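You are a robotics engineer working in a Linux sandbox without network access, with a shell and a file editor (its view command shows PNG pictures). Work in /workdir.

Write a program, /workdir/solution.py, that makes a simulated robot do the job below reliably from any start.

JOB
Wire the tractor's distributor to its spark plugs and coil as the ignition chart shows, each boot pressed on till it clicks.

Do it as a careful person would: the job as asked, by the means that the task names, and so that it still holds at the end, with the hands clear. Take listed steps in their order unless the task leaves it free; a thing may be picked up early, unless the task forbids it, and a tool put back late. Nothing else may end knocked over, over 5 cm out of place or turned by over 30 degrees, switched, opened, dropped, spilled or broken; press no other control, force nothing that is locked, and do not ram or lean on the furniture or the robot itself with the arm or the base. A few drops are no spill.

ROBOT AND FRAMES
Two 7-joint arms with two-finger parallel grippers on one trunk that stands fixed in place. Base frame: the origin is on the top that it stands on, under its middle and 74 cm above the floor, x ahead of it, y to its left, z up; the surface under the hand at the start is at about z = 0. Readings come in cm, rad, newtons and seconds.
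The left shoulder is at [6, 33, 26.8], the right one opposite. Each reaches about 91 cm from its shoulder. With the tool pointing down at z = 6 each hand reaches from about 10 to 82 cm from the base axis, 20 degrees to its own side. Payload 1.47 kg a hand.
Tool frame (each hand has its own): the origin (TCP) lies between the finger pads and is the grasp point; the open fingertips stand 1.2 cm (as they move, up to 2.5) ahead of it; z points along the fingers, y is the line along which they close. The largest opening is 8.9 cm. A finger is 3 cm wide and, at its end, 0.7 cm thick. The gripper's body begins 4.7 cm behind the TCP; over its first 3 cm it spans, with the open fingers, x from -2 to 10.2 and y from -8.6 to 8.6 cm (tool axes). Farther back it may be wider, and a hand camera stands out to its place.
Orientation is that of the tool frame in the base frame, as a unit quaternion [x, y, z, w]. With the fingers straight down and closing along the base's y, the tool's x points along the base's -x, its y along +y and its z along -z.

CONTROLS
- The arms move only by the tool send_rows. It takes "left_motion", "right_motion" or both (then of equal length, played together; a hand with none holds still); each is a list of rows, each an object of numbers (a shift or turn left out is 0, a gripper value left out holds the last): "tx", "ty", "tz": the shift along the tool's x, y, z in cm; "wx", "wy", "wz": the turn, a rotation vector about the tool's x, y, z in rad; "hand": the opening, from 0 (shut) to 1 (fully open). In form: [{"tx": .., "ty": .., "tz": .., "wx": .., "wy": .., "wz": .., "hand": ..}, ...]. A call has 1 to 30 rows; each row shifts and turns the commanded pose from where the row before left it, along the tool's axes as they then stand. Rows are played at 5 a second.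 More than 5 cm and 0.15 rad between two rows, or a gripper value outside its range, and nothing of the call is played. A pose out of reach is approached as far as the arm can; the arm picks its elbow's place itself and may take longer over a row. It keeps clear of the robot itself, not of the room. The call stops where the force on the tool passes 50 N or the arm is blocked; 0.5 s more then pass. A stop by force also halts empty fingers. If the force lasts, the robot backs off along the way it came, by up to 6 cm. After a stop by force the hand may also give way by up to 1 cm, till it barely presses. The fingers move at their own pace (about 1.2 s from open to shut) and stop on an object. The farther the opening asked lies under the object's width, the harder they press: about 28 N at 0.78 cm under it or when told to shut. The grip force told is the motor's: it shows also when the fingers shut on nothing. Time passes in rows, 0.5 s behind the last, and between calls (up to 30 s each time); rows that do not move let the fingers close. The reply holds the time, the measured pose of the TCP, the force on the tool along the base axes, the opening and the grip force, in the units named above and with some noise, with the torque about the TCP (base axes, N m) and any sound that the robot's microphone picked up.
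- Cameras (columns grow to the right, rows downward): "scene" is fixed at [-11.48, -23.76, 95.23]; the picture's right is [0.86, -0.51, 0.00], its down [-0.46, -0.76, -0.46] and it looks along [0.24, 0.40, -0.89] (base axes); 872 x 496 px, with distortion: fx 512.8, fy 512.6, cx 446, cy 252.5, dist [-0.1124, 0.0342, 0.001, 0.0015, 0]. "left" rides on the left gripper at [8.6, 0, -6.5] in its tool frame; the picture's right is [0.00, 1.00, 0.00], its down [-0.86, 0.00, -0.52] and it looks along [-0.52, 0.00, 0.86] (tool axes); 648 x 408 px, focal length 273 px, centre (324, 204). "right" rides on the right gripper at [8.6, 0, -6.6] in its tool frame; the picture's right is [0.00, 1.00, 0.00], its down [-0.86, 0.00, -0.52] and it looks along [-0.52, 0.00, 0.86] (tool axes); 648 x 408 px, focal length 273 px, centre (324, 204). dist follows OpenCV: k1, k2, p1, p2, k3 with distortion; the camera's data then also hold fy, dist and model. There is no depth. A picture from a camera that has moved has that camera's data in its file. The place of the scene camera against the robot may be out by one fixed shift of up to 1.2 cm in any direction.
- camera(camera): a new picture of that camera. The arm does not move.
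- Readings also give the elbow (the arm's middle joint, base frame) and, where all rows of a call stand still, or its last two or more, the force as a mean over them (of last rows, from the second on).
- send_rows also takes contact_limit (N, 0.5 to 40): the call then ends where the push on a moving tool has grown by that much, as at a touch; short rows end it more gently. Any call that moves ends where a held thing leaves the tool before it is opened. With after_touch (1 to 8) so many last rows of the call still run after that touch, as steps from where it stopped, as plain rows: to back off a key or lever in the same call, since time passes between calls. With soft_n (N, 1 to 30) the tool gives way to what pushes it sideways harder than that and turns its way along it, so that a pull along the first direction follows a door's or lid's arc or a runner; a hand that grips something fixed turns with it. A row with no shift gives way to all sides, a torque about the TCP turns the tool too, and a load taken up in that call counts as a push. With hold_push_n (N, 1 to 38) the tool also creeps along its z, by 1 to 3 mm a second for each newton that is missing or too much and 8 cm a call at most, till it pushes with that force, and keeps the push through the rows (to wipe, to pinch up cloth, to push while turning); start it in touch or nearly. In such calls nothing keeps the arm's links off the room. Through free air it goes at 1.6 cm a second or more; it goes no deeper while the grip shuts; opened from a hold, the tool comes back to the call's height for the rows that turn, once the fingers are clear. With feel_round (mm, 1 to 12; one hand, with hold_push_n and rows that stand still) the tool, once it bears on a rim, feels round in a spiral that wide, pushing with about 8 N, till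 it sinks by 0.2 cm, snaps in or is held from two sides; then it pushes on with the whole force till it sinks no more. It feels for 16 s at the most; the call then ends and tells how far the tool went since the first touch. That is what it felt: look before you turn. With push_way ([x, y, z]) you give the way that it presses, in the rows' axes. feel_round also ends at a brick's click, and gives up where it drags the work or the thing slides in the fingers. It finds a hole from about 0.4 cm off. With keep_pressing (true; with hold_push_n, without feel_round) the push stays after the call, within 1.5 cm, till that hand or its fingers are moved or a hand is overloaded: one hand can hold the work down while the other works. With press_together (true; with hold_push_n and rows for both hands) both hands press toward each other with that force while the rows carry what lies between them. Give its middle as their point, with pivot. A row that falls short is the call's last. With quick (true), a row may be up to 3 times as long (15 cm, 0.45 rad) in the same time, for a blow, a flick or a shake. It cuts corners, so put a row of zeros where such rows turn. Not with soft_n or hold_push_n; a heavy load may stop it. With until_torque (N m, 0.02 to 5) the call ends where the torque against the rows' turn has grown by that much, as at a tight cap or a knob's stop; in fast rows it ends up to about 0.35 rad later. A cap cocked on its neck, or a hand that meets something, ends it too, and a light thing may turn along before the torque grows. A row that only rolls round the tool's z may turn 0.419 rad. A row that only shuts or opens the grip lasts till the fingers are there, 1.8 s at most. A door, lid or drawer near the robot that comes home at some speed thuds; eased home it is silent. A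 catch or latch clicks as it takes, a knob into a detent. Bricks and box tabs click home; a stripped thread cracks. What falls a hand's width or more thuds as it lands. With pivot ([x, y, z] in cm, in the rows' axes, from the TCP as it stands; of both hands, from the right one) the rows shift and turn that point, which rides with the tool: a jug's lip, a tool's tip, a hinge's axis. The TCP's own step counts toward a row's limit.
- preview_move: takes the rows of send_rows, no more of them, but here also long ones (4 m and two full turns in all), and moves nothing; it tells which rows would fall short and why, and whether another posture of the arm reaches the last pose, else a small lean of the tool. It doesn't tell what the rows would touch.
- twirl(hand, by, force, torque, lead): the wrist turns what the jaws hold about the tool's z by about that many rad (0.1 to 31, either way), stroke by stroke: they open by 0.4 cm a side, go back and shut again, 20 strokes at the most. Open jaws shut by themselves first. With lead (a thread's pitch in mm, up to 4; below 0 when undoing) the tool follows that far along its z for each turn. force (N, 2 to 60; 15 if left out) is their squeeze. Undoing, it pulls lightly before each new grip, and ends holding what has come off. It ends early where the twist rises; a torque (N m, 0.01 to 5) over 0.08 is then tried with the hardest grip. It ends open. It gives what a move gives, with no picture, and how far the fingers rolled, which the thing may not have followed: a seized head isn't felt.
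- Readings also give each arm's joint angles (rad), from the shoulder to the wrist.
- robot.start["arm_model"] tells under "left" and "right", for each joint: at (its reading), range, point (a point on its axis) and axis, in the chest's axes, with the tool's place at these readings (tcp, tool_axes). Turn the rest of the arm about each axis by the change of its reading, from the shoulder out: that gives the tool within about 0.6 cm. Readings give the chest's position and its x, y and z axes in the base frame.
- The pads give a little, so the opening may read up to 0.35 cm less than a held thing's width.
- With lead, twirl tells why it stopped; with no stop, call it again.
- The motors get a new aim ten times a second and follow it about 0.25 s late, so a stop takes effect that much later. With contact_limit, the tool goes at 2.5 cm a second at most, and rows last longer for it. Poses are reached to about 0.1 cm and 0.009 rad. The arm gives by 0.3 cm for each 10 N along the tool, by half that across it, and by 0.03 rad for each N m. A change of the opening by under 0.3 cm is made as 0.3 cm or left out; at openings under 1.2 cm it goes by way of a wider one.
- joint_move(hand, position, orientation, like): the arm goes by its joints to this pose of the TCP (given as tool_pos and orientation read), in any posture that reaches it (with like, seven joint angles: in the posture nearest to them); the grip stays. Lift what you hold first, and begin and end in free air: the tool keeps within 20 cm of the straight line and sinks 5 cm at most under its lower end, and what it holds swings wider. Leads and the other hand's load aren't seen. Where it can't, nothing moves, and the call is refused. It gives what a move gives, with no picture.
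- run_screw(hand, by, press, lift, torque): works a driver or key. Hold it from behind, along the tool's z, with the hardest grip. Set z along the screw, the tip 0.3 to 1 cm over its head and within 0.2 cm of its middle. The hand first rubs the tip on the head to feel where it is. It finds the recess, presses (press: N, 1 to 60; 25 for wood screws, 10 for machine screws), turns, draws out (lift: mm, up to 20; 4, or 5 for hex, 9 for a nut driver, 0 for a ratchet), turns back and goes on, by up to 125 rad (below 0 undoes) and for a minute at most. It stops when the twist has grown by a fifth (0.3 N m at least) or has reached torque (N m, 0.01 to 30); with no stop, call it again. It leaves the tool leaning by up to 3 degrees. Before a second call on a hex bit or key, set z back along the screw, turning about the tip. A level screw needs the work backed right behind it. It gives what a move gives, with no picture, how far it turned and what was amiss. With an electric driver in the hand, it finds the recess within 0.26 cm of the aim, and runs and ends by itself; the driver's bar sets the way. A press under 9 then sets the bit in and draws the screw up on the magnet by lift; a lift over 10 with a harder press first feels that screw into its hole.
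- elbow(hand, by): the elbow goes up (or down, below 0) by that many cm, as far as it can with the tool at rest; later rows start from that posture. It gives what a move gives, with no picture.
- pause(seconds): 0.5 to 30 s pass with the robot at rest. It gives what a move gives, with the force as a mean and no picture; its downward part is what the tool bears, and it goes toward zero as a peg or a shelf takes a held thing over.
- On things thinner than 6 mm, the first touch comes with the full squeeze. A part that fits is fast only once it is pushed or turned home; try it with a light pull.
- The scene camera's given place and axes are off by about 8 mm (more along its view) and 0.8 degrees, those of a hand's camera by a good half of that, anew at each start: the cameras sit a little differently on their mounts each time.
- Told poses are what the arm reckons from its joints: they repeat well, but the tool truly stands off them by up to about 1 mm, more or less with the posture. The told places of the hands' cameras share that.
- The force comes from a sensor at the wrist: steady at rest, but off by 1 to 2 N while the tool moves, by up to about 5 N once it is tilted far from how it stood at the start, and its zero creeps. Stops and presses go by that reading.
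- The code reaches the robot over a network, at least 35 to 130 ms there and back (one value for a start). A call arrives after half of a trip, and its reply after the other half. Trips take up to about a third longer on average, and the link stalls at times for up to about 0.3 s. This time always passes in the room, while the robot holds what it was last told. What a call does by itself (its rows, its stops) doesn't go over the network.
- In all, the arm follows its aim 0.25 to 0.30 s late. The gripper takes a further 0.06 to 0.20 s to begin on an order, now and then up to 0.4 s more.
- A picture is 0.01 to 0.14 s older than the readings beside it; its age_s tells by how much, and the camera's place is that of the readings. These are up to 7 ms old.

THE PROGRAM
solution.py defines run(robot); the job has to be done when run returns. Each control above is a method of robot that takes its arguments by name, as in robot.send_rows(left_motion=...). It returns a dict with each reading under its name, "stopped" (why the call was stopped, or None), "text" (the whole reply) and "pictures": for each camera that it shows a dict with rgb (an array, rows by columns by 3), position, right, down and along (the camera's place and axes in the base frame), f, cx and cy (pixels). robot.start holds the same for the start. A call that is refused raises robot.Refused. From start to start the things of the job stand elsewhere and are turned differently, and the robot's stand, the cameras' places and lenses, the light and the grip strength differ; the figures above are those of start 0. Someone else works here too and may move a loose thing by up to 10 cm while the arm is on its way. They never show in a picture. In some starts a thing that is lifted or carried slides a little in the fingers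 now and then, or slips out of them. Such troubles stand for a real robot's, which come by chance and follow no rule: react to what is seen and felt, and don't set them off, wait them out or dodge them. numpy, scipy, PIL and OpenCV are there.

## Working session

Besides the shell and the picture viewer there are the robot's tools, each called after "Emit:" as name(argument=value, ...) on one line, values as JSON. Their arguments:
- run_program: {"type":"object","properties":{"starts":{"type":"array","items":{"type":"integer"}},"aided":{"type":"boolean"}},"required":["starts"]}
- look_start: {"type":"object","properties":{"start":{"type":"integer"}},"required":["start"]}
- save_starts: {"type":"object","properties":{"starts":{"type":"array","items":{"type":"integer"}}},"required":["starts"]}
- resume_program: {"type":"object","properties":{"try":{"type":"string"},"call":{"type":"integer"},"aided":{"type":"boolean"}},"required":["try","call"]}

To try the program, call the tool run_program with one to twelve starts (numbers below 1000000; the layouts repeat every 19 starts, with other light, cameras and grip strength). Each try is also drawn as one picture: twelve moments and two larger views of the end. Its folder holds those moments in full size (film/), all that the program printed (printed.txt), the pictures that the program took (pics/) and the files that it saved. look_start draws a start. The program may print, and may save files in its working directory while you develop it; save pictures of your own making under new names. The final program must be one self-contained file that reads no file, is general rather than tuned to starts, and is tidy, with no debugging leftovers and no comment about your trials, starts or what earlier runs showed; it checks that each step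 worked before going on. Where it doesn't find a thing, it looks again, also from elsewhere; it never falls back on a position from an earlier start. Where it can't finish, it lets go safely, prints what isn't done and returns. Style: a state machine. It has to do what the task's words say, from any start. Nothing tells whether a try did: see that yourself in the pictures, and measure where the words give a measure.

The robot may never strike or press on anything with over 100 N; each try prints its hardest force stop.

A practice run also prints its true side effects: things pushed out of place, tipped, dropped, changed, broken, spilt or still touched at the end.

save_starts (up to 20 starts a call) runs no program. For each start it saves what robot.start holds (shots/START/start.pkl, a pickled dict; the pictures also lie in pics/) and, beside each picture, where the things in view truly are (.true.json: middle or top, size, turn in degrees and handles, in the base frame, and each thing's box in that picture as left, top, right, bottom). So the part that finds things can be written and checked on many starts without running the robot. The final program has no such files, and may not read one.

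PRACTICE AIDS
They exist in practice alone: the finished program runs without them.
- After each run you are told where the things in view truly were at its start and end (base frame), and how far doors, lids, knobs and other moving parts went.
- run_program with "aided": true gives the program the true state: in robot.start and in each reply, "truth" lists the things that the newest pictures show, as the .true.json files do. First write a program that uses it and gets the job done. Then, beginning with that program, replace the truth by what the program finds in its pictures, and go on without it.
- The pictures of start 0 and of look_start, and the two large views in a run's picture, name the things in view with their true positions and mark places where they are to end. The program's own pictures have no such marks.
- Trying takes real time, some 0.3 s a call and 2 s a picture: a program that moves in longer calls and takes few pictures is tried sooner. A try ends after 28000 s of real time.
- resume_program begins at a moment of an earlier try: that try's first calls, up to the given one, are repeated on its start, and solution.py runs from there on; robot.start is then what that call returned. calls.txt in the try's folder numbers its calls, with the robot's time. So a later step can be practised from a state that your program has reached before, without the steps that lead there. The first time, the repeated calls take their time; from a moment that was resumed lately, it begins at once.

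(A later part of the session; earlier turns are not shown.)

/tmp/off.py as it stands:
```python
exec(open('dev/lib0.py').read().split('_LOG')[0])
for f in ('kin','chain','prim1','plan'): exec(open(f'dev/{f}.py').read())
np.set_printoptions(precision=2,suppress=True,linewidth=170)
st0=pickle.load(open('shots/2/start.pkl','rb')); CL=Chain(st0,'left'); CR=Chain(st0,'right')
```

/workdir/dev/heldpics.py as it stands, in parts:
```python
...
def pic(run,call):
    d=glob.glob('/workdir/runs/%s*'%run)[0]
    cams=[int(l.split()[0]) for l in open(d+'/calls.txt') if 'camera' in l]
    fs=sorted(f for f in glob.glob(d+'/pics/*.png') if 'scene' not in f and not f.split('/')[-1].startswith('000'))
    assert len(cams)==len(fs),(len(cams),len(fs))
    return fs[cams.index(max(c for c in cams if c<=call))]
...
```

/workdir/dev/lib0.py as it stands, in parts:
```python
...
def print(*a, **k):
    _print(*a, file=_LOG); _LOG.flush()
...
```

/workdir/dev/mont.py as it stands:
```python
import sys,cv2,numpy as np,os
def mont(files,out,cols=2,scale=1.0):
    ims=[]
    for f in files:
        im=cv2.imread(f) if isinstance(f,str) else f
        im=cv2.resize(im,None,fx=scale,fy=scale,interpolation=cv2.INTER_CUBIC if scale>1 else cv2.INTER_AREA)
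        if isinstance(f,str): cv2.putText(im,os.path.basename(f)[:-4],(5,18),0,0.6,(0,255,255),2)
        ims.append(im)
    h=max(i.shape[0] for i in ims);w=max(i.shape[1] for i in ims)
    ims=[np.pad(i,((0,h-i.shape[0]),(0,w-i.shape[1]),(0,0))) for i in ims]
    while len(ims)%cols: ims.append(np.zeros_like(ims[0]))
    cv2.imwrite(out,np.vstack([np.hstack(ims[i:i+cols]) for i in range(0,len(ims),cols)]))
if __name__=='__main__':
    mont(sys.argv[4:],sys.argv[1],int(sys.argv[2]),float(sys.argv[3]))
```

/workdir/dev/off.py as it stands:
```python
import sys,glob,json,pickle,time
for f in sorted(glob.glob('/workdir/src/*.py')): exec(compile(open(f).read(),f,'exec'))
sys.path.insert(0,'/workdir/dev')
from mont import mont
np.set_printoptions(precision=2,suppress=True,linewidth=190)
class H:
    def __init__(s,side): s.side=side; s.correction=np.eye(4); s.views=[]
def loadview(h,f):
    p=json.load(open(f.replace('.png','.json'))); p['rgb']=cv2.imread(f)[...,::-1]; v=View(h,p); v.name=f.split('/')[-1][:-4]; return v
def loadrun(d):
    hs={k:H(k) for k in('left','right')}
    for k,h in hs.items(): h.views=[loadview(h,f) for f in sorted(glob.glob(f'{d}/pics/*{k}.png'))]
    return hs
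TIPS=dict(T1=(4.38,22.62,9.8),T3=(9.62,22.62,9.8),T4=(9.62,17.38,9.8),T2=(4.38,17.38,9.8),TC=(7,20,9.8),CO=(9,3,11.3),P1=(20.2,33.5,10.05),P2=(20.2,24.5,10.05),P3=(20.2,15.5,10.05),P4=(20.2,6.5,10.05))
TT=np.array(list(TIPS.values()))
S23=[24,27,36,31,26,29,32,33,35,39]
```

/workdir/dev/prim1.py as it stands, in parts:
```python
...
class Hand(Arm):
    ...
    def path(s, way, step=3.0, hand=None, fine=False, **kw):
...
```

View /workdir/start0/pics/000_scene.png

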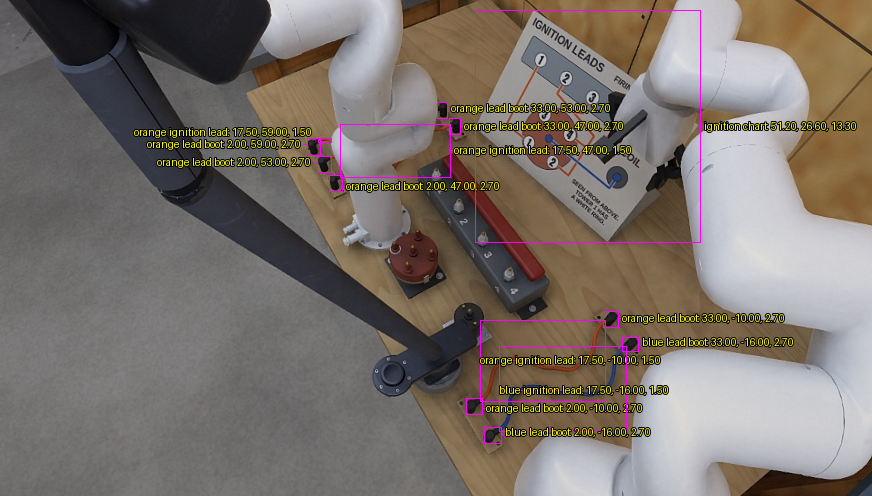

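```bash
cd /workdir && ls runs | tail -30; ls runs/033*/ | head -30; cat /tmp/t22.py; cat /tmp/t24.py; cat dev/tab.py; ls dev
```

```text
028_start45
029_start45
030_start21
030_start40
030_start43
030_start45
031_start51
031_start52
031_start53
031_start54
031_start55
031_start56
031_start57
031_start58
031_start59
031_start60
031_start61
031_start62
032_start63
032_start64
032_start65
032_start66
032_start67
032_start68
032_start69
032_start70
033_start71
033_start72
033_start73
033_start74
runs/033_start71/:
calls.txt
film
film.png
held.pkl
log.txt
pics
printed.txt
solution.py

runs/033_start72/:
calls.txt
film
film.png
held.pkl
log.txt
pics
printed.txt
solution.py

runs/033_start73/:
calls.txt
film
film.png
held.pkl
log.txt
pics
printed.txt
solution.py

exec(open('/workdir/dev/off.py').read())
def loaddrops(pat='/workdir/runs/032*/drops.pkl'):
    out=[]
    for f in sorted(glob.glob(pat)):
        for s in pickle.load(open(f,'rb')):
            h=H(s['side']); h.correction=s['correction']; h.mount=s['mount']; vs=[]
            for v in s['views']:
                T=v['told']; vs.append(View(h,dict(rgb=v['rgb'],f=v['f'],cx=v['centre'][0],cy=v['centre'][1],position=T[:3,3],right=T[:3,0],down=T[:3,1],along=T[:3,2])))
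            s['views']=vs; s['run']=f.split('/')[-2][-2:]; out.append(s)
    return out
import sys,re,glob
for d in sorted(glob.glob(sys.argv[1])):
    print(d); line=''
    for l in open(d+'/log.txt'):
        l=l.rstrip()
        m=re.match(r'#\d+ t=\d+ (\w+) (.*)',l)
        if m:
            st=m[1]
            if st=='grasp': print(line); line=m[2][-8:]+' '+g
        m=re.search(r'plan \w+ (\w)\w+ tilt (\d+)',l)
        if m: g=m[1]+m[2]
        if 'DELTA' in l: m=re.search(r'DELTA (\S+) slide (\S+) mouth \[(.*)\]',l); v=[float(x) for x in m[3].split()]; line+=' d%s m(%.2f %.2f)'%(m[1],v[0],v[2])
        m=re.search(r'held change \[(.*?)\].*, (\d+)\)',l)
        if m: v=[float(x) for x in m[1].split()]; line+=' (%.2f %.2f t%s)'%(v[0],v[2],m[2])
        if 'held: not' in l: line+=' (?)'
        if 'push' in l:
            p=re.findall(r'(-?[\d.]+):(-?\d+),(-?\d+),(-?\d+)',l); line+=' %s%s:%s'%(st[0],p[-1][0],max(int(x[3]) for x in p))+('*' if 'True' in l else '')
        m=re.search(r'right (\S+) \[ *(\S+)',l)
        if m and 'plan' not in l and 'DEV' not in l and 'REF' not in l: line+=' r%s/%.0f'%(m[1],float(m[2]))
        if 'TROUBLE' in l: line+=' !'+l[10:30]
    print(line)
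import sys,re,glob
for d in sorted(sum([glob.glob(a) for a in sys.argv[1:]],[])):
    out=[];cur=None;state=None
    for l in open(d+'/log.txt'):
        m=re.match(r'#\d+ t=\d+ (\w+) (.*)',l)
        if m:
            state=m[1]
            if state=='grasp':
                n=m[2].split(); cur=dict(n=(n[0][0].upper()+n[1]) if n[0]!='the' else n[1][:2].upper(),s='',f=0,g=g); out.append(cur)
        m=re.search(r'plan \w+ (\w)\w+ tilt (\d+)',l)
        if m: g=m[1]+m[2]
        m=re.search(r'held change \[(.*?)\].*, (\d+)\)',l)
        if m and state=='carry' and cur: v=[float(x) for x in m[1].split()]; cur['s']+=' t%s'%m[2]+(' z%.1f'%v[2] if abs(v[2])>0.3 else '')
        if 'push' in l and cur:
            fs=[int(x) for x in re.findall(r',(-?\d+) ',l)]; cur['f']=max([cur['f']]+fs)
            if state=='engage': cur['e']=cur.get('e',0)+1
        if 'TROUBLE' in l and cur: cur['s']+=' !'
    print(d[5:], ' | '.join('%s %s%s F%d%s'%(c['n'],c['g'],c['s'],c['f'],' e%d'%c['e'] if c.get('e',1)>1 else '') for c in out))
ba0.py
chain.py
e1.py
e10.py
e11.py
e12.py
e13.py
e14.py
e15.py
e16.py
e17.py
e18.py
e2.py
e3.py
e4.py
e5.py
e6.py
e7.py
e8.py
e9.py
fake.py
heldpics.py
hook.py
kin.py
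len0.py
lib0.py
m4.py
mk.sh
mont.py
off.py
plan.py
prim0.py
prim1.py
s0.py
s1.py
s2.py
s3.py
s4.py
s5.py
s6.py
spy.py
tab.py
vis0.py
```

```bash
cd /workdir && grep -n -B14 -A3 "no way to the boot" runs/033_start73/log.txt | cut -c1-260 | head -90; cat dev/off.py dev/fake.py; cat /tmp/t9.py
```

```text
52-     push False 0.99:0,-0,0 0.99:1,-2,4 0.89:2,-1,8 0.85:4,-3,11 0.82:3,-4,15 0.80:3,-4,19 0.54:-0,1,8 -0.45:-1,-4,6 -0.48:-1,-4,10 -0.90:-1,-0,7 w 1.79
53-   TROUBLE the boot does not click
54-#162 t=200 withdraw tower 4
55-#164 t=202 choose tower 4
56-#164 t=202 locate tower 4
57-     find_boot 2 None
58-     find_boot 4 None
59-   TROUBLE the boot is not made out
60-#179 t=224 choose tower 4
61-#179 t=224 locate plug 3
62-     find_boot 2 ('[ 1.5  46.89  0.75] yaw 0 lean [-1.  0.]', array([ 1.98, 46.91,  2.66]), 'true', ([2.0, 47.0, 2.7], 0.0, 0))
63-#184 t=232 prepare plug 3
64-     plan left away tilt 0 lean 0 outlet 67 psi 0..67 mid [29. 39. 17.]
65-#184 t=232 grasp plug 3
66:   TROUBLE there is no way to the boot
67-#184 t=232 withdraw plug 3
68-#186 t=238 choose plug 3
69-#186 t=238 locate plug 3
70-     find_boot 2 ('[ 1.51 46.93  0.76] yaw -1 lean [-0.  1.]', array([ 2.01, 46.95,  2.66]), 'true', ([2.0, 47.0, 2.7], 0.0, 0))
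71-#190 t=241 prepare plug 3
72-     plan left away tilt 0 lean 0 outlet 67 psi -1..67 mid [29. 39. 17.]
73-#190 t=241 grasp plug 3
74:   TROUBLE there is no way to the boot
75-#191 t=245 choose plug 3
76-#191 t=245 locate plug 2
77-     find_boot 2 ('[ 1.52 52.95  0.76] yaw -1 lean [-0.  1.]', array([ 2.01, 52.97,  2.66]), 'true', ([2.0, 53.0, 2.7], 0.0, 0))
78-#196 t=249 prepare plug 2
79-     plan left away tilt 0 lean 0 outlet 65 psi -1..65 mid [25. 41. 17.]
80-#196 t=249 grasp plug 2
81:   TROUBLE there is no way to the boot
82-#196 t=249 withdraw plug 2
83-#198 t=253 choose plug 2
84-#198 t=253 locate plug 2
85-     find_boot 2 ('[ 1.5  52.96  0.76] yaw -1 lean [-0.  1.]', array([ 2.  , 52.97,  2.66]), 'true', ([2.0, 53.0, 2.7], 0.0, 0))
86-#202 t=256 prepare plug 2
87-     plan left away tilt 0 lean 0 outlet 65 psi -1..65 mid [25. 41. 17.]
88-#202 t=256 grasp plug 2
89:   TROUBLE there is no way to the boot
90-#203 t=260 choose plug 2
91-#203 t=260 locate plug 1
92-     find_boot 2 ('[ 1.52 58.95  0.74] yaw -1 lean [-0.  1.]', array([ 2.02, 58.96,  2.64]), 'true', ([2.0, 59.0, 2.7], 0.0, 0))
import sys,glob,json,pickle,time
for f in sorted(glob.glob('/workdir/src/*.py')): exec(compile(open(f).read(),f,'exec'))
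sys.path.insert(0,'/workdir/dev')
from mont import mont
np.set_printoptions(precision=2,suppress=True,linewidth=190)
class H:
    def __init__(s,side): s.side=side; s.correction=np.eye(4); s.views=[]
def loadview(h,f):
    p=json.load(open(f.replace('.png','.json'))); p['rgb']=cv2.imread(f)[...,::-1]; v=View(h,p); v.name=f.split('/')[-1][:-4]; return v
def loadrun(d):
    hs={k:H(k) for k in('left','right')}
    for k,h in hs.items(): h.views=[loadview(h,f) for f in sorted(glob.glob(f'{d}/pics/*{k}.png'))]
    return hs
TIPS=dict(T1=(4.38,22.62,9.8),T3=(9.62,22.62,9.8),T4=(9.62,17.38,9.8),T2=(4.38,17.38,9.8),TC=(7,20,9.8),CO=(9,3,11.3),P1=(20.2,33.5,10.05),P2=(20.2,24.5,10.05),P3=(20.2,15.5,10.05),P4=(20.2,6.5,10.05))
TT=np.array(list(TIPS.values()))
S23=[24,27,36,31,26,29,32,33,35,39]
import pickle,sys,time,numpy as np
src=open('/workdir/solution.py').read().replace("_LOG = open('log.txt', 'w')","import sys; _LOG=sys.stdout")
exec(src)
class Fake:
    class Refused(Exception): pass
    def __init__(s,n=2):
        s.start=pickle.load(open(f'/workdir/shots/{n}/start.pkl','rb')); s.rep=dict(s.start); s.ch={k:Chain(s.start,k) for k in('left','right')}; s.t=0; s.n=0
    def put(s,side,q):
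        T=s.ch[side].tool(q); s.t+=np.abs(q-np.array(s.rep[side+'_joint angles'])).max()/0.4; s.n+=1
        s.rep[side+'_joint angles']=q; s.rep[side+'_tool_pos']=T[:3,3]; s.rep[side+'_orientation']=Rotation.from_matrix(T[:3,:3]).as_quat(); return s.rep
    def joint_move(s,hand,position,orientation,like): return s.put(hand,np.array(like))
    def send_rows(s,**k):
        side='left' if 'left_motion' in k else 'right'; q=np.array(s.rep[side+'_joint angles']); T=s.ch[side].tool(q)
        for r in k[side+'_motion']:
            T=T@nudge(np.array([r.get(a,0) for a in('tx','ty','tz','wx','wy','wz')])); Q=s.ch[side].postures(T); q=Q[norm(Q-q,axis=1).argmin()]
        return s.put(side,q)
    def camera(s,camera): return s.start
exec(open('/workdir/dev/fake.py').read())
import sys
def chart(x,y,yaw): return Chart(pose((x,y,13.3))@turn('z',yaw)@pose((0,5.7,14.2)),21.5,math.radians(60))
TI=dict(T1=(4.38,22.62,9.8),T3=(9.62,22.62,9.8),T4=(9.62,17.38,9.8),T2=(4.38,17.38,9.8),TC=(7,20,9.8),CO=(9,3,11.3),P1=(20.2,33.5,10.05),P2=(20.2,24.5,10.05),P3=(20.2,15.5,10.05),P4=(20.2,6.5,10.05))
for ch in [(39.9,16.2,-93),(50.9,32.2,-88),(49.2,10,-97)][:int(sys.argv[1])]:
    f=Fake(2); job=Job(f); room=job.room; room.chart=chart(*ch); room.floor=16.3
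    T={k:Terminal(k,np.array(v)) for k,v in TI.items()}
    room.posts=[(T[k].tip,7,9.5) for k in('P1','P2','P3','P4')]+[(T['TC'].tip,5,11.6),(T['CO'].tip,2.5,13.1)]
    for y,a,b,yaw in [(-10,'P4','T4',175),(47,'P3','T3',-98),(53,'P2','T2',-115),(59,'P1','T1',-130),(-16,'CO','TC',143)]:
        A,B=Task('o',np.array([1.5,y,2.7]),T[a]),Task('o',np.array([33.4,y,2.7]),T[b]); A.mate,B.mate=B,A
        for t,boot in((A,pose((1.5,y,0.8))),(B,pose((33.5,y,0.9))@turn('z',yaw)@turn('y',-12))):
            job.use(room.hands[y<0]); h=job.hand; h.rise(); t0=time.time(); n0=f.n; s0=f.t
            h.look=lambda: type('V',(),dict(place=(h.tool@h.mount)[:3,3]))
            h.look_round(t.place,16,2); t1=time.time()
            p=plan_task(t,boot,h,list(T.values()))
            if p is None: print(t.terminal.name,'NONE'); t.terminal.boot=t.terminal.seat(0); continue
            t2=time.time(); h.travel(p.approach[0]); n1=f.n; s1=f.t; h.follow(p.approach[1:]); h.follow(p.carry)
            P,Rr,_=h.chain.frames(p.carry); psi=np.degrees(np.unwrap(np.arctan2(-Rr[:,1,0],-Rr[:,0,0])))
            print(t.terminal.name,'toward' if p.grip[0,0]>0 else 'away  ','tilt %3.0f'%np.degrees(np.arccos(-p.grip[2,2])),'outlet %4.0f'%bearing(p.seat[:,0]),'psi %4.0f..%4.0f'%(psi[0],psi[-1]),'mid',P[len(P)//2].round(0),'q',p.carry[-1],'| look %.1fs plan %.1fs'%(t1-t0,t2-t1),'hops',n1-n0,f.n-n1,'%.0fs'%(s1-s0))
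            t.terminal.boot=p.seat
```

```bash
cd /workdir && head -12 runs/033_start73/calls.txt | cut -c1-300; grep -n "^17[0-9]\|^18[0-9]\|^19[0-9]" runs/033_start73/calls.txt | cut -c1-260; head -30 runs/033_start73/log.txt | cut -c1-200; ls shots
```

```text
1 1.0 s joint_move
2 3.5 s joint_move
3 9.3 s joint_move
4 9.4 s camera
5 10.7 s joint_move
6 10.8 s camera
7 12.5 s joint_move
8 12.6 s camera
9 15.0 s joint_move
10 15.1 s camera
11 16.6 s joint_move
12 16.7 s camera
170:170 212.7 s joint_move
171:171 214.1 s joint_move
172:172 214.2 s camera
173:173 215.9 s joint_move
174:174 216.0 s camera
175:175 218.7 s joint_move
176:176 218.8 s camera
177:177 221.9 s joint_move
178:178 221.9 s camera
179:179 223.7 s send_rows
180:180 225.8 s joint_move
181:181 228.7 s joint_move
182:182 228.7 s camera
183:183 232.3 s joint_move
184:184 232.4 s camera
185:185 236.7 s send_rows
186:186 237.5 s send_rows
187:187 238.9 s joint_move
188:188 238.9 s camera
189:189 240.6 s joint_move
190:190 240.6 s camera
191:191 245.0 s send_rows
192:192 245.9 s joint_move
193:193 247.3 s joint_move
194:194 247.4 s camera
195:195 249.1 s joint_move
196:196 249.2 s camera
197:197 252.6 s send_rows
198:198 253.4 s send_rows
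199:199 254.6 s joint_move
#0 t=0 survey 
#29 t=37 study 
#53 t=76 choose 
#53 t=76 locate plug 4
     find_boot 2 ('[  1.65 -10.06   0.74] yaw 0 lean [-2. -1.]', array([  2.07, -10.11,   2.66]), 'true', ([2.0, -10.0, 2.7], 0.0, 0))
#59 t=84 prepare plug 4
     plan right away tilt 0 lean 0 outlet -52 psi 0..-52 mid [19. -7. 17.]
#59 t=84 grasp plug 4
     find_boot 3 ('[  1.48 -10.21   0.8 ] yaw 1 lean [0. 1.]', array([  2.  , -10.17,   2.69]), 'true', ([2.0, -10.0, 2.7], 0.0, 0))
     DELTA -12 slide 0.3 mouth [ 0.6   0.   -0.24]
     held change [ 0.32  0.   -0.35] centre [  2.08 -10.13   5.57] true ([2.0, -10.0, 5.7], 0.0, 0)
#68 t=97 carry plug 4
     held change [ 0.26  0.   -0.37] centre [20.69  5.79 14.58] true ([20.7, 5.9, 14.7], -52.0, 9)
#75 t=105 engage plug 4
   #77 send_rows touch heard None
     push False 1.25:-1,3,-3 w 1.77
#77 t=108 press plug 4
     push False 1.25:-1,3,-3 1.26:-4,2,2 1.01:-2,1,4 0.76:-1,-0,4 0.71:-2,-3,9 0.70:-3,-7,18 w 1.77
     right 0.48 [-5.04 -3.79 11.5 ]
     right 0.43 [-10.23  -0.19   6.9 ]
   #86 send_rows  heard snap
     push True 0.60:-6,8,7 0.48:-6,1,14 0.15:-4,4,10 w 1.77
#86 t=117 release plug 4
     seated [0.84] [ 0.   -0.11  0.05] [ 0.13 -1.98 -0.53]
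#90 t=120 choose plug 4
#90 t=120 locate tower 4
     find_boot 2 ('[ 33.34 -10.06   1.  ] yaw 180 lean [  8. -11.]', array([ 33.11, -10.4 ,   2.92]), 'true', ([33.2, -10.3, 2.9], 179.0, 15))
#95 t=126 prepare tower 4
     plan right toward tilt 15 lean 0 outlet -75 psi -0..105 mid [20.  5. 19.]
#95 t=126 grasp tower 4
0
1
10
11
12
13
14
15
16
17
18
2
3
4
5
6
7
8
9
```

```bash
cd /workdir && grep -c "" runs/033*/log.txt; grep -H "chart\|no way" runs/033*/log.txt | cut -c1-200; diff runs/031_start51/solution.py runs/033_start73/solution.py | head -80; grep -h "DEVIATED\|REFUSED" runs/033_start73/log.txt | head
```

```text
runs/033_start71/log.txt:236
runs/033_start72/log.txt:231
runs/033_start73/log.txt:186
runs/033_start74/log.txt:264
runs/033_start71/log.txt:   TROUBLE there is no way to the boot
runs/033_start73/log.txt:   TROUBLE there is no way to the boot
runs/033_start73/log.txt:   TROUBLE there is no way to the boot
runs/033_start73/log.txt:   TROUBLE there is no way to the boot
runs/033_start73/log.txt:   TROUBLE there is no way to the boot
runs/033_start74/log.txt:   TROUBLE there is no way to the boot
1185c1185
<             hand.move(pose(np.r_[0.01 * load[:2], -0.25]) @ hand.aim)
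---
>             hand.move(pose(np.r_[0.018 * load[:2], -0.25]) @ hand.aim)
1206,1207c1206,1216
<         if self.push(self.plan.seat @ inv(self.held), -0.6, 32):
<             self.task.terminal.boot = self.plan.seat
---
>         """Pushes the boot home. Halfway, the pads are brought right over the terminal, which rights a tipped boot."""
>         hand, seat = self.hand, self.plan.seat
>         goal = seat @ inv(self.held)
>         if not self.push(goal, 0.3, 12):
>             for _ in range(2):
>                 off = (seat @ self.plan.grip - hand.tool)[:3, 3] @ seat[:3, 0]
>                 if abs(off) > 0.15:
>                     hand.move(pose(off * seat[:3, 0]) @ hand.aim, 0.2)
>                 log('     right %.2f' % off, (hand.force - self.zero) @ seat[:3, :3])
>         if self.push(goal, -0.6, 41):
>             self.task.terminal.boot = seat
1345a1355,1376
> SAMPLES = []
> _hb2 = held_boot
> def held_boot(view, gripped):
>     SAMPLES.append(dict(rgb=np.uint8(view.rgb), f=view.f, centre=view.centre, told=view.told, side=view.hand.side, correction=view.hand.correction, mount=view.hand.mount,
>                         gripped=gripped, delta=_TR.get('delta'), slide=_TR.get('slide'), truth=true_boot(_TR['spy'], (view.told @ inv(view.hand.mount) @ gripped)[:3, 3]), colour=_TR['job'].task.colour))
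>     pickle.dump(SAMPLES, open('held.pkl', 'wb'))
>     return _hb2(view, gripped)
> _fb2 = find_boot
> def find_boot(views, guesses, colour):
>     r = _fb2(views, guesses, colour)
>     if r is not None and len(guesses) == 1:
>         job = _TR['job']; rng = _TR['rng']
>         for _ in range(20):
>             d = rng.choice([-12, 12, 12, -20, 20, 20]) if not job.task.setbacks else 0; sl = rng.choice([0, 0.3, 0.8]) if d else 0
>             f = r @ pose((0, 0, sl)) @ PINCH @ turn('y', -d) @ inv(PINCH)
>             q, c = job.room.postures(job.hand, f @ job.plan.lean @ job.plan.grip)
>             if len(q) and c[np.abs(q - job.plan.approach[-1]).max(1) < 0.7].min(initial=99) < 3: break
>         else: f, d, sl = r, 0, 0
>         _TR['delta'], _TR['slide'] = d, sl
>         log('     DELTA', d, 'slide', sl, 'mouth', (inv(f) @ r)[:3, 3])
>         return f
>     return r
1348c1379,1380
<     job = Job(spy)
---
>     job = _TR['job'] = Job(spy)
>     _TR['rng'] = np.random.default_rng(int(robot.start['pictures']['left']['rgb'].sum()) % 99991)
1351d1382
<         t0 = time.process_time()
1354c1385
<             nxt = state()
---
>             state = state()
1357,1369c1388,1389
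<             if job.task and job.task.setbacks >= STOP_AFTER: break
<             state = job.recover(state); continue
<         except Exception:
<             log(traceback.format_exc()); print(traceback.format_exc()[-300:]); break
<         if state.__name__ == 'study':
<             for t in job.terminals: log('     ', t.name, t.tip)
<             log('     chart', show(job.room.chart.frame), job.room.chart.half_width)
<         state = nxt
<         if nxt == job.finish and SHOTS:
<             job.use(job.room.hands[1]); job.hand.rise()
<             for p, psi, tilt in SHOTS:
<                 if job.hand.visit([pointing_down(p, psi, tilt)]): job.hand.look()
<     print('time', spy.t, 'calls', spy.n)
---
>             if job.task and job.task.setbacks >= 1: job.task.setbacks = 99; job.held = None; job.hand.grip(0.4); state = job.choose
>             else: state = job.recover(state)
   #302 DEVIATED [ 1.64 -1.18  0.64  2.22 -0.56  1.62 -1.32] [ 2.13 -0.88  0.54  2.17 -0.81  1.92 -1.01]
```

```bash
cd /workdir && python3 /tmp/t24.py 'runs/033*' | cut -c1-220; cat runs/033_start73/pics/184_left.json; ls runs/033_start73/pics | tail -30
```

```text
runs/033_start71

plug 4 t0 d-12 m(0.54 0.06) (0.16 0.19 t1) (0.13 0.18 t7) e1.51:4 p0.73:14 r0.38/-4 r0.35/-11 p0.34:34*
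tower 4 t15 d20 m(-1.16 -0.59) (-0.10 0.23 t13) (-0.12 -0.53 t20) e2.58:12 e2.58:12 e1.43:3 p0.38:13 r0.77/-17 r0.62/-17 p0.27:45 t-0.61:0 ! the boot does not c ! the boot is not mad
plug 3 a0 ! there is no way to 
plug 3 a0 d0 m(-0.00 0.00) (-0.08 0.05 t2) (-0.08 0.04 t1) e1.46:11 p0.90:15 r-0.26/8 r-0.21/11 p0.36:27*
tower 3 a25 d-12 m(0.71 -0.73) (0.26 -0.45 t6) (0.09 -0.30 t12) e1.54:10 p1.09:17 r0.50/-6 r0.41/-11 p0.46:23*
plug 2 a0 d12 m(-0.60 -0.24) (-0.28 -0.14 t1) (-0.35 -0.12 t16) e1.35:7 p1.20:16 r-0.76/9 r-0.28/12 p0.40:13*
tower 2 t15 ! the boot is no long
tower 2 t15 d0 m(0.00 -0.00) (-0.05 0.23 t13) (-0.07 0.22 t2) e1.50:1 p0.80:14 r0.07/-3 r0.07/-3 p0.27:27*
plug 1 a0 d-12 m(0.54 0.06) (0.25 0.16 t1) (0.23 0.21 t12) e1.44:7 p1.03:16 r0.42/-9 r0.25/-11 p0.48:17*
tower 1 a25 d-12 m(0.71 -0.73) (0.05 -0.34 t11) ! the left arm was st ! the boot is not mad
the coil t0 d20 m(-1.16 -0.59) (-0.32 -0.19 t1) (-0.20 -0.28 t21) e1.40:6 p0.75:13 r0.54/-11 r0.50/-19 p-0.89:38 t-0.62:3 ! the boot does not c ! the boot is not mad
runs/033_start72

plug 4 t0 d-20 m(0.89 0.16) (0.30 0.19 t0) (0.30 0.18 t20) e2.48:14 e2.52:12 e1.51:0 p1.06:14 r0.86/-13 r0.77/-8 p0.22:33*
tower 4 t15 d12 m(-0.60 -0.24) (-0.28 -0.28 t13) (-0.31 -0.22 t12) e1.41:5 p0.83:18 r-0.42/10 r-0.19/12 p0.13:30*
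plug 3 a0 d12 m(-0.60 -0.24) (-0.25 -0.29 t0) (-0.26 -0.28 t13) e1.43:6 p1.03:15 r-0.64/9 r-0.30/10 p0.30:20*
tower 3 a25 d-12 m(0.60 -0.24) (0.26 -0.16 t5) (0.20 -0.20 t5) e1.40:8 p0.90:13 r0.32/-3 r0.27/-9 p0.46:34*
plug 2 a0 d20 m(-0.99 -0.13) (-0.47 -0.18 t1) (-0.46 -0.18 t19) e2.68:14 e1.30:8 p1.18:18 r-1.14/12 r-0.30/15 p0.30:30*
tower 2 a0 d-12 m(0.71 -0.73) (0.35 -0.58 t11) (0.35 -0.58 t12) e1.26:10 p1.24:14 r0.60/-10 r0.28/-12 p0.55:22*
plug 1 a0 d12 m(-0.60 -0.24) (-0.29 -0.29 t1) (-0.28 -0.29 t12) e1.46:9 p0.82:16 r-0.69/10 r-0.33/13 p0.11:20*
tower 1 a25 d-12 m(0.54 0.06) (0.28 0.11 t9) (0.10 0.02 t12) e1.53:5 p1.11:15 r0.51/-9 r0.40/-15 p-0.62:40*
the coil t0 d12 m(-0.60 -0.24) (-0.32 -0.17 t1) (-0.33 -0.16 t15) e1.35:4 p0.79:15 r-0.54/11 r-0.47/12 p0.10:28*
re tower t25 d-12 m(0.60 -0.24) (0.18 -0.30 t10) (0.19 -0.29 t12) e1.39:9 p0.62:13 r0.64/-11 r0.55/-20 p-0.33:40*
runs/033_start73

plug 4 a0 d-12 m(0.60 -0.24) (0.32 -0.35 t0) (0.26 -0.37 t9) e1.25:-3 p0.70:18 r0.48/-5 r0.43/-10 p0.15:14*
tower 4 t15 d20 m(-1.16 -0.59) (-0.10 -0.67 t14) (-0.07 -0.67 t20) e2.50:12 e2.50:13 e1.48:-1 p0.28:14 r0.90/-19 r0.72/-22 p-0.67:33 t-0.90:19 ! the boot does not c ! the boot is not mad
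plug 3 a0 ! there is no way to 
plug 3 a0 ! there is no way to 
plug 2 a0 ! there is no way to 
plug 2 a0 ! there is no way to 
plug 1 t15 d-20 m(0.99 -0.13) (0.19 -0.30 t1) (?) e2.39:13 e2.40:12 e1.25:0 p0.82:18 r0.69/-11 r0.30/-13 p0.02:16*
tower 1 a25 d-20 m(0.89 0.16) (0.44 0.24 t13) (?) e1.53:4 p1.28:12 r0.63/-12 r0.54/-17 p0.41:35*
the coil t0 d20 m(-0.99 -0.13) (-0.43 -0.05 t1) (-0.28 -0.20 t20) e2.43:13 e1.42:5 p0.97:14 r-0.87/15 r-0.73/15 p0.04:23*
re tower t25 d-12 m(0.60 -0.24) (0.19 -0.25 t13) (0.09 -0.05 t8) e1.47:-2 p0.52:13 r0.45/-7 r0.39/-14 p-0.07:39*
runs/033_start74

plug 4 a0 d-12 m(0.71 -0.73) (0.29 -0.65 t0) (0.29 -0.65 t11) e1.47:0 p0.79:16 r0.48/-6 r0.40/-7 p0.11:16*
tower 4 t15 d20 m(-0.99 -0.13) (-0.36 -0.24 t13) (-0.06 -0.37 t20) e2.31:13 e2.32:13 e1.40:-1 p0.24:5 r0.83/-24 r0.71/-20 p-1.09:41 t-0.74:18 ! the boot does not c ! the boot is not mad
plug 3 a0 ! there is no way to 
plug 3 a0 d0 m(0.00 -0.00) (-0.03 0.01 t1) (-0.02 0.01 t1) e1.43:1 p0.74:16 r-0.10/1 r-0.10/1 p0.22:26*
tower 3 a25 d-12 m(0.71 -0.73) (0.30 -0.51 t5) (0.21 -0.42 t11) e2.81:13 e2.82:13 e1.47:10 p1.17:17 r0.88/-10 r0.34/-13 p0.46:28*
plug 2 a0 d20 m(-1.16 -0.59) (-0.55 -0.68 t1) (-0.50 -0.74 t20) e2.47:14 e1.47:6 p1.00:13 r-1.21/9 r-0.25/11 p-0.06:30*
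tower 2 t15 d12 m(-0.60 -0.24) (-0.29 -0.22 t12) (-0.30 -0.20 t12) e1.54:3 p0.97:14 r-0.47/8 r-0.37/12 p0.31:24*
plug 1 a0 d20 m(-1.16 -0.59) (-0.56 -0.65 t1) (-0.56 -0.66 t20) e2.45:14 e1.33:4 p0.95:13 r-1.18/9 r-0.24/12 p0.14:24*
tower 1 a25 d12 m(-0.71 -0.73) (-0.16 -0.84 t5) (-0.19 -0.79 t12) e1.37:7 p0.81:16 r-0.43/8 r-0.18/8 p0.19:24*
the coil t0 d12 m(-0.60 -0.24) (-0.25 -0.06 t1) (-0.21 -0.06 t11) e1.47:6 p0.81:15 r-0.60/11 r-0.49/13 p0.15:18*
re tower t25 d-20 m(1.16 -0.59) (0.30 -0.78 t11) (0.22 -0.85 t19) e2.24:17 e1.34:5 p0.17:6 r-0.67/16 r-0.64/30 p-0.26:42 t-0.61:0 ! the boot does not c ! the boot is not mad
304_left.json
304_left.png
312_left.json
312_left.png
331_left.json
331_left.png
337_right.json
337_right.png
340_right.json
340_right.png
351_right.json
351_right.png
356_right.json
356_right.png
363_right.json
363_right.png
387_right.json
387_right.png
390_right.json
390_right.png
392_right.json
392_right.png
396_right.json
396_right.png
402_right.json
402_right.png
409_right.json
409_right.png
434_right.json
434_right.pngcat: runs/033_start73/pics/184_left.json: No such file or directory
```

```bash
cd /workdir && cat > solution.py <<'E'
def run(robot):
    r = robot.pause(seconds=0.5)
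    for k in ('left_joint angles','right_joint angles','left_tool_pos','right_tool_pos'): print(k, r[k])
E
ls runs/033_start73/pics | head -60 | tr '\n' ' '
```

```text
000_left.json 000_left.png 000_right.json 000_right.png 000_scene.json 000_scene.png 005_right.json 005_right.png 007_right.json 007_right.png 009_right.json 009_right.png 012_right.json 012_right.png 014_right.json 014_right.png 021_left.json 021_left.png 023_left.json 023_left.png 025_left.json 025_left.png 028_left.json 028_left.png 030_left.json 030_left.png 032_left.json 032_left.png 035_left.json 035_left.png 037_left.json 037_left.png 040_left.json 040_left.png 042_left.json 042_left.png 048_left.json 048_left.png 056_right.json 056_right.png 059_right.json 059_right.png 061_right.json 061_right.png 065_right.json 065_right.png 069_right.json 069_right.png 072_right.json 072_right.png 077_right.json 077_right.png 083_right.json 083_right.png 091_right.json 091_right.png 109_right.json 109_right.png 112_right.json 112_right.png 
```

Emit:
resume_program(try="033_start73", call=184, aided=true)

```text
start 73: the program ran to its end; ended at 233 s after 1 calls; force stops 0; side effects: none; picture: runs/034_start73/film.png
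truly, at the start (base frame, cm): orange ignition lead middle [17.5, 59.0, 1.5]; orange lead boot middle [2.0, 59.0, 2.7], turned 0.0 degrees; orange lead boot middle [33.0, 59.0, 2.7], turned 180.0 degrees; orange ignition lead middle [17.5, 53.0, 1.5]; orange lead boot middle [2.0, 53.0, 2.7], turned 0.0 degrees; orange lead boot middle [33.0, 53.0, 2.7], turned 180.0 degrees; orange ignition lead middle [17.5, 47.0, 1.5]; orange lead boot middle [2.0, 47.0, 2.7], turned 0.0 degrees; orange ignition lead middle [17.5, -10.0, 1.5]; orange lead boot middle [2.0, -10.0, 2.7], turned 0.0 degrees; orange lead boot middle [33.0, -10.0, 2.7], turned -180.0 degrees; blue ignition lead middle [17.5, -16.0, 1.5]; blue lead boot middle [2.0, -16.0, 2.7], turned 0.0 degrees; blue lead boot middle [33.0, -16.0, 2.7], turned -180.0 degrees; ignition chart middle [52.1, 25.0, 13.3], turned -103.0 degrees
truly, at the end (base frame, cm): orange ignition lead middle [17.5, 59.0, 1.5]; orange lead boot middle [2.0, 59.0, 2.7], turned 0.0 degrees; orange lead boot middle [33.0, 59.0, 2.7], turned 180.0 degrees; orange ignition lead middle [17.5, 53.0, 1.5]; orange lead boot middle [2.0, 53.0, 2.7], turned 0.0 degrees; orange ignition lead middle [17.5, 47.0, 1.5]; orange lead boot middle [2.0, 47.0, 2.7], turned 0.0 degrees; orange ignition lead middle [21.4, 1.2, 7.8]; orange lead boot middle [20.5, 6.1, 9.9], turned -52.0 degrees; orange lead boot middle [11.3, 7.0, 1.5], turned -38.0 degrees; blue ignition lead middle [17.5, -16.0, 1.5]; blue lead boot middle [2.0, -16.0, 2.7], turned 0.0 degrees; blue lead boot middle [33.0, -16.0, 2.7], turned -179.0 degrees
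left_joint angles [2.005, 0.738, 2.827, 2.752, -0.309, 1.454, -0.197]
right_joint angles [-0.518, -0.297, 0.017, 1.998, 0.005, 1.401, -0.003]
left_tool_pos [4.23, 51.71, 17.72]
right_tool_pos [41.14, -52.07, 35.23]
```

```bash
cd /workdir && python3 dev/tab.py 'runs/030*' 'runs/031*'; grep -A12 "locate tower 2" runs/031_start62/log.txt | cut -c1-250 | head -24
```

```text
030_start21 P4 a0 t3 F17 | T4 t15 t1 F25 | P3 a0 t3 F26 | T3 a25 t0 F27 | P2 a0 t4 F23 | T2 a0 t0 F25 | P1 a0 t4 F24 | T1 a25 t1 F26 | CO t0 t1 F21 | CE t25 t2 F24
030_start40 P4 a0 t1 z-0.6 t2 F20 | T4 t15 t0 F27 | P3 a0 t2 F21 | T3 a25 ! ! F0
030_start43 P4 t0 ! F0 | P4 t0 t3 z-0.5 F25 | T4 t25 t0 F24 | P3 a0 t0 F20 | T3 a15 t2 F28 | P2 a0 t1 F19 | T2 t15 t3 F23 | P1 a0 t1 F20 | T1 a25 t1 F24 | CO t0 t0 F23 | CE t25 t0 F24
030_start45 P4 a0 t2 F28 | T4 t15 t1 F24 | P3 a0 t0 F27 | T3 a25 t1 F27 | P2 a0 t1 F25 | T2 a0 t1 F25 | P1 t15 t1 F17 | T1 a25 t1 F26 | CO t0 t1 F19 | CE t25 t1 F22
031_start51 P4 t0 t12 F34 | T4 t15 t1 F25 | P3 a0 t0 F26 | T3 a15 t1 F22 | P2 a0 t1 F19 | T2 a0 t4 F25 | P1 a0 t1 F26 | T1 a25 F24 | CO t0 t1 F21 | CE t25 t1 F32
031_start52 P4 a0 t1 F19 | T4 t15 t1 F23 | P3 a0 t1 F26 | T3 a25 t1 F23 | P2 a0 t1 F26 | T2 a0 t1 F26 | P1 a0 t1 F26 | T1 a25 F29 | CO t0 t1 F18 | CE t25 t2 F21
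031_start53 P4 t0 t1 F22 | T4 t15 t1 F22 | P3 a0 t1 F19 | T3 a25 t1 F26 | P2 a0 t1 F18 | T2 t15 t1 F22 | P1 t15 F23 | T1 a25 t2 F28 | CO t0 t0 F17 | CE t25 t0 F24
031_start54 P4 t0 t1 F17 | T4 t15 t2 F21 | P3 a0 t1 F19 | T3 a25 t1 F21 | P2 a0 t1 F21 | T2 a0 t1 F23 | P1 a0 t1 F21 | T1 a25 t1 F24 | CO t0 t0 F18 | CE t25 t1 F22
031_start55 P4 t0 t1 F21 | T4 t15 t2 F22 | P3 a0 t0 F25 | T3 a25 t0 F26 | P2 a0 t1 F27 | T2 a0 t1 F25 | P1 a0 t1 F24 | T1 a25 t1 F24 | CO t0 t1 F16 | CE t25 t2 F30
031_start56 P4 t0 t0 F20 | T4 t15 t3 F24 | P3 a0 t3 F16 | T3 a25 t1 F25 | P2 a0 t0 F24 | T2 a0 t3 F25 | P1 a0 t1 F19 | T1 a25 t2 F26 | CO t0 t2 F13 | CE t25 t3 F27
031_start57 P4 t0 t1 F19 | T4 t15 t4 F28 | P3 a0 t0 F22 | T3 a15 t1 F27 | P2 a0 t0 F19 | T2 t15 t2 F26 | P1 a0 t2 F13 | T1 a25 F25 | CO t0 t1 F23 | CE t25 t1 F28
031_start58 P4 a0 t1 F21 | T4 t15 t1 F26 | P3 a0 t1 F16 | T3 a25 t1 F25 | P2 a0 t0 F26 | T2 t15 t2 F26 | P1 a0 t1 F26 | T1 a25 t1 F25 | CO t0 t0 F28 | CE t25 t2 F27
031_start59 P4 t0 t1 F16 | T4 t15 t1 F26 | P3 a0 t1 F22 | T3 a25 t3 F23 | P2 a0 t0 F26 | T2 a0 t2 F25 | P1 a0 t12 F36 | T1 a25 F27 | CO t0 t1 F19 | CE t25 t2 F27
031_start60 P4 t0 t1 F28 | T4 t15 t1 F26 | P3 a0 t1 F16 | T3 a25 t1 F21 | P2 a0 t1 F20 | T2 a0 t1 F25 | P1 a0 t1 F20 | T1 a25 t1 F24 | CO t0 t0 F24 | CE t25 t1 F27
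031_start61 P4 t0 t1 F25 | T4 t15 t4 F25 | P3 a0 t1 F23 | T3 a25 t1 F25 | P2 a0 t1 F25 | T2 t15 t7 ! F42 | T2 a0 t1 F27 | P1 a0 t1 F19 | T1 a25 ! ! ! F0
031_start62 P4 t0 t2 F25 | T4 t25 t0 F20 | P3 a0 t0 F15 | T3 a15 t1 F22 | P2 a0 t1 F18 | T2 t15 t41 ! ! ! F41
#237 t=298 locate tower 2
     find_boot 2 ('[33.56 53.01  1.08] yaw -110 lean [-2. 11.]', array([33.34, 52.92,  3.03]), 'true', ([33.3, 52.8, 2.9], -110.0, 12))
#243 t=306 prepare tower 2
     plan left toward tilt 15 lean 0 outlet -30 psi 70..150 mid [19. 28. 19.]
#243 t=306 grasp tower 2
     find_boot 3 ('[33.57 53.    1.09] yaw -110 lean [-2. 12.]', array([33.35, 52.92,  3.04]), 'true', ([33.3, 52.8, 2.9], -110.0, 12))
     held change [-0.04  0.   -0.12] centre [33.53 52.94  6.01] true ([33.4, 52.8, 5.9], -109.0, 10)
#253 t=325 carry tower 2
     held change [-0.04  0.   -0.19] centre [ 4.94 17.22 14.64] true ([4.3, 17.2, 14.5], -53.0, 41)
#260 t=333 engage tower 2
   #262 send_rows touch heard None
     push False 1.59:2,0,-0 1.57:-0,3,6 1.54:-1,5,11 w 1.80
#264 t=338 press tower 2
--
#302 t=372 locate tower 2
     find_boot 2 None
     find_boot 4 None
   TROUBLE the boot is not made out
#314 t=387 withdraw tower 2
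#316 t=388 choose tower 2
#316 t=388 locate tower 2
     find_boot 2 None
     find_boot 4 None
   TROUBLE the boot is not made out
```

```bash
cd /workdir && cat dev/heldpics.py dev/m4.py; ls runs/031_start62/pics | tail -24 | tr '\n' ' '; ls runs/031_start62/film; sed -n 250,262p runs/031_start62/calls.txt; grep -A12 "locate tower 2" runs/031_start61/log.txt | cut -c1-250 | head -18
```

```text
"""crops of the in-hand pictures: args run:call"""
import sys,glob,cv2,numpy as np,re
def pic(run,call):
    d=glob.glob('/workdir/runs/%s*'%run)[0]
    cams=[int(l.split()[0]) for l in open(d+'/calls.txt') if 'camera' in l]
    fs=sorted(f for f in glob.glob(d+'/pics/*.png') if 'scene' not in f and not f.split('/')[-1].startswith('000'))
    assert len(cams)==len(fs),(len(cams),len(fs))
    return fs[cams.index(max(c for c in cams if c<=call))]
if __name__=='__main__':
    ims=[]
    for a in sys.argv[1:]:
        r,c=a.split(':'); im=cv2.imread(pic(r,int(c)))
        im=cv2.resize(im[160:360,254:394],None,fx=2,fy=2,interpolation=cv2.INTER_CUBIC); im=(255*(im/255.)**0.6).astype(np.uint8)
        cv2.putText(im,a[4:],(2,14),0,0.5,(255,0,0),1); ims.append(im)
    while len(ims)%5: ims.append(ims[0]*0)
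    cv2.imwrite('/workdir/v/a.png',np.vstack([np.hstack(ims[i:i+5]) for i in range(0,len(ims),5)]))
import sys,glob,cv2,numpy as np
fs=sorted(f for f in glob.glob(sys.argv[1]+'/pics/*.png') if 'scene' not in f)[-4:] if len(sys.argv)==2 else sys.argv[1:]
ims=[cv2.resize(cv2.imread(f),(648,408)) for f in fs]
while len(ims)%2: ims.append(ims[0]*0)
cv2.imwrite('/workdir/v/a.png',np.vstack([np.hstack(ims[i:i+2]) for i in range(0,len(ims),2)])); print(fs)
284_left.json 284_left.png 290_left.json 290_left.png 297_left.json 297_left.png 318_left.json 318_left.png 344_left.json 344_left.png 347_left.json 347_left.png 351_left.json 351_left.png 354_left.json 354_left.png 358_left.json 358_left.png 360_left.json 360_left.png 365_left.json 365_left.png 368_left.json 368_left.png 00_0s.png
01_25s.png
02_49s.png
03_68s.png
04_92s.png
05_114s.png
06_147s.png
07_186s.png
08_234s.png
09_276s.png
10_340s.png
11_402s.png
250 322.4 s send_rows
251 323.8 s send_rows
252 325.0 s send_rows
253 325.1 s camera
254 326.3 s joint_move
255 327.6 s joint_move
256 329.1 s joint_move
257 331.0 s joint_move
258 332.5 s joint_move
259 333.4 s joint_move
260 333.5 s camera
261 334.5 s send_rows
262 336.9 s send_rows
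#233 t=277 locate tower 2
     find_boot 2 ('[33.58 52.9   1.08] yaw -114 lean [-6. 11.]', array([33.18, 52.8 ,  3.  ]), 'true', ([33.1, 52.8, 2.9], -114.0, 13))
#239 t=285 prepare tower 2
     plan left toward tilt 15 lean 0 outlet -30 psi 66..150 mid [23. 24. 19.]
#239 t=285 grasp tower 2
     find_boot 3 ('[33.57 52.91  1.1 ] yaw -114 lean [-6. 11.]', array([33.18, 52.82,  3.02]), 'true', ([33.1, 52.8, 2.9], -114.0, 13))
     held change [-0.08  0.    0.08] centre [33.21 52.86  6.1 ] true ([33.2, 52.8, 5.9], -114.0, 12)
#249 t=302 carry tower 2
     held change [-0.23  0.    0.14] centre [ 4.68 17.1  14.84] true ([4.7, 17.2, 14.5], -30.0, 7)
#255 t=310 engage tower 2
   #257 send_rows touch heard None
     push False 1.68:-0,0,2 1.61:-0,1,4 1.57:1,2,9 1.52:0,5,13 w 1.77
#260 t=316 press tower 2
--
#286 t=341 locate tower 2
     find_boot 2 ('[ 4.51 17.31  8.23] yaw -17 lean [-4.  0.]', array([ 4.84, 17.17, 10.16]), 'true', ([4.8, 17.2, 10.1], -18.0, 5))
#292 t=346 prepare tower 2
     plan left away tilt 0 lean 0 outlet -30 psi -17..-30 mid [ 4. 17. 18.]
```

```bash
cd /workdir && python3 - <<'E'
import sys; sys.path.insert(0,'dev')
from heldpics import pic
import os
fs=[pic('031_start62',253),pic('031_start62',260),pic('031_start61',255),pic('031_start58',255)]
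print(fs); os.system('python3 dev/m4.py '+' '.join(fs))
E
grep "carry tower 2" runs/031_start58/log.txt
```

```text
['/workdir/runs/031_start62/pics/290_left.png', '/workdir/runs/031_start62/pics/297_left.png', '/workdir/runs/031_start61/pics/290_left.png', '/workdir/runs/031_start58/pics/289_left.png']
['/workdir/runs/031_start62/pics/290_left.png', '/workdir/runs/031_start62/pics/297_left.png', '/workdir/runs/031_start61/pics/290_left.png', '/workdir/runs/031_start58/pics/289_left.png']
#282 t=371 carry tower 2
```

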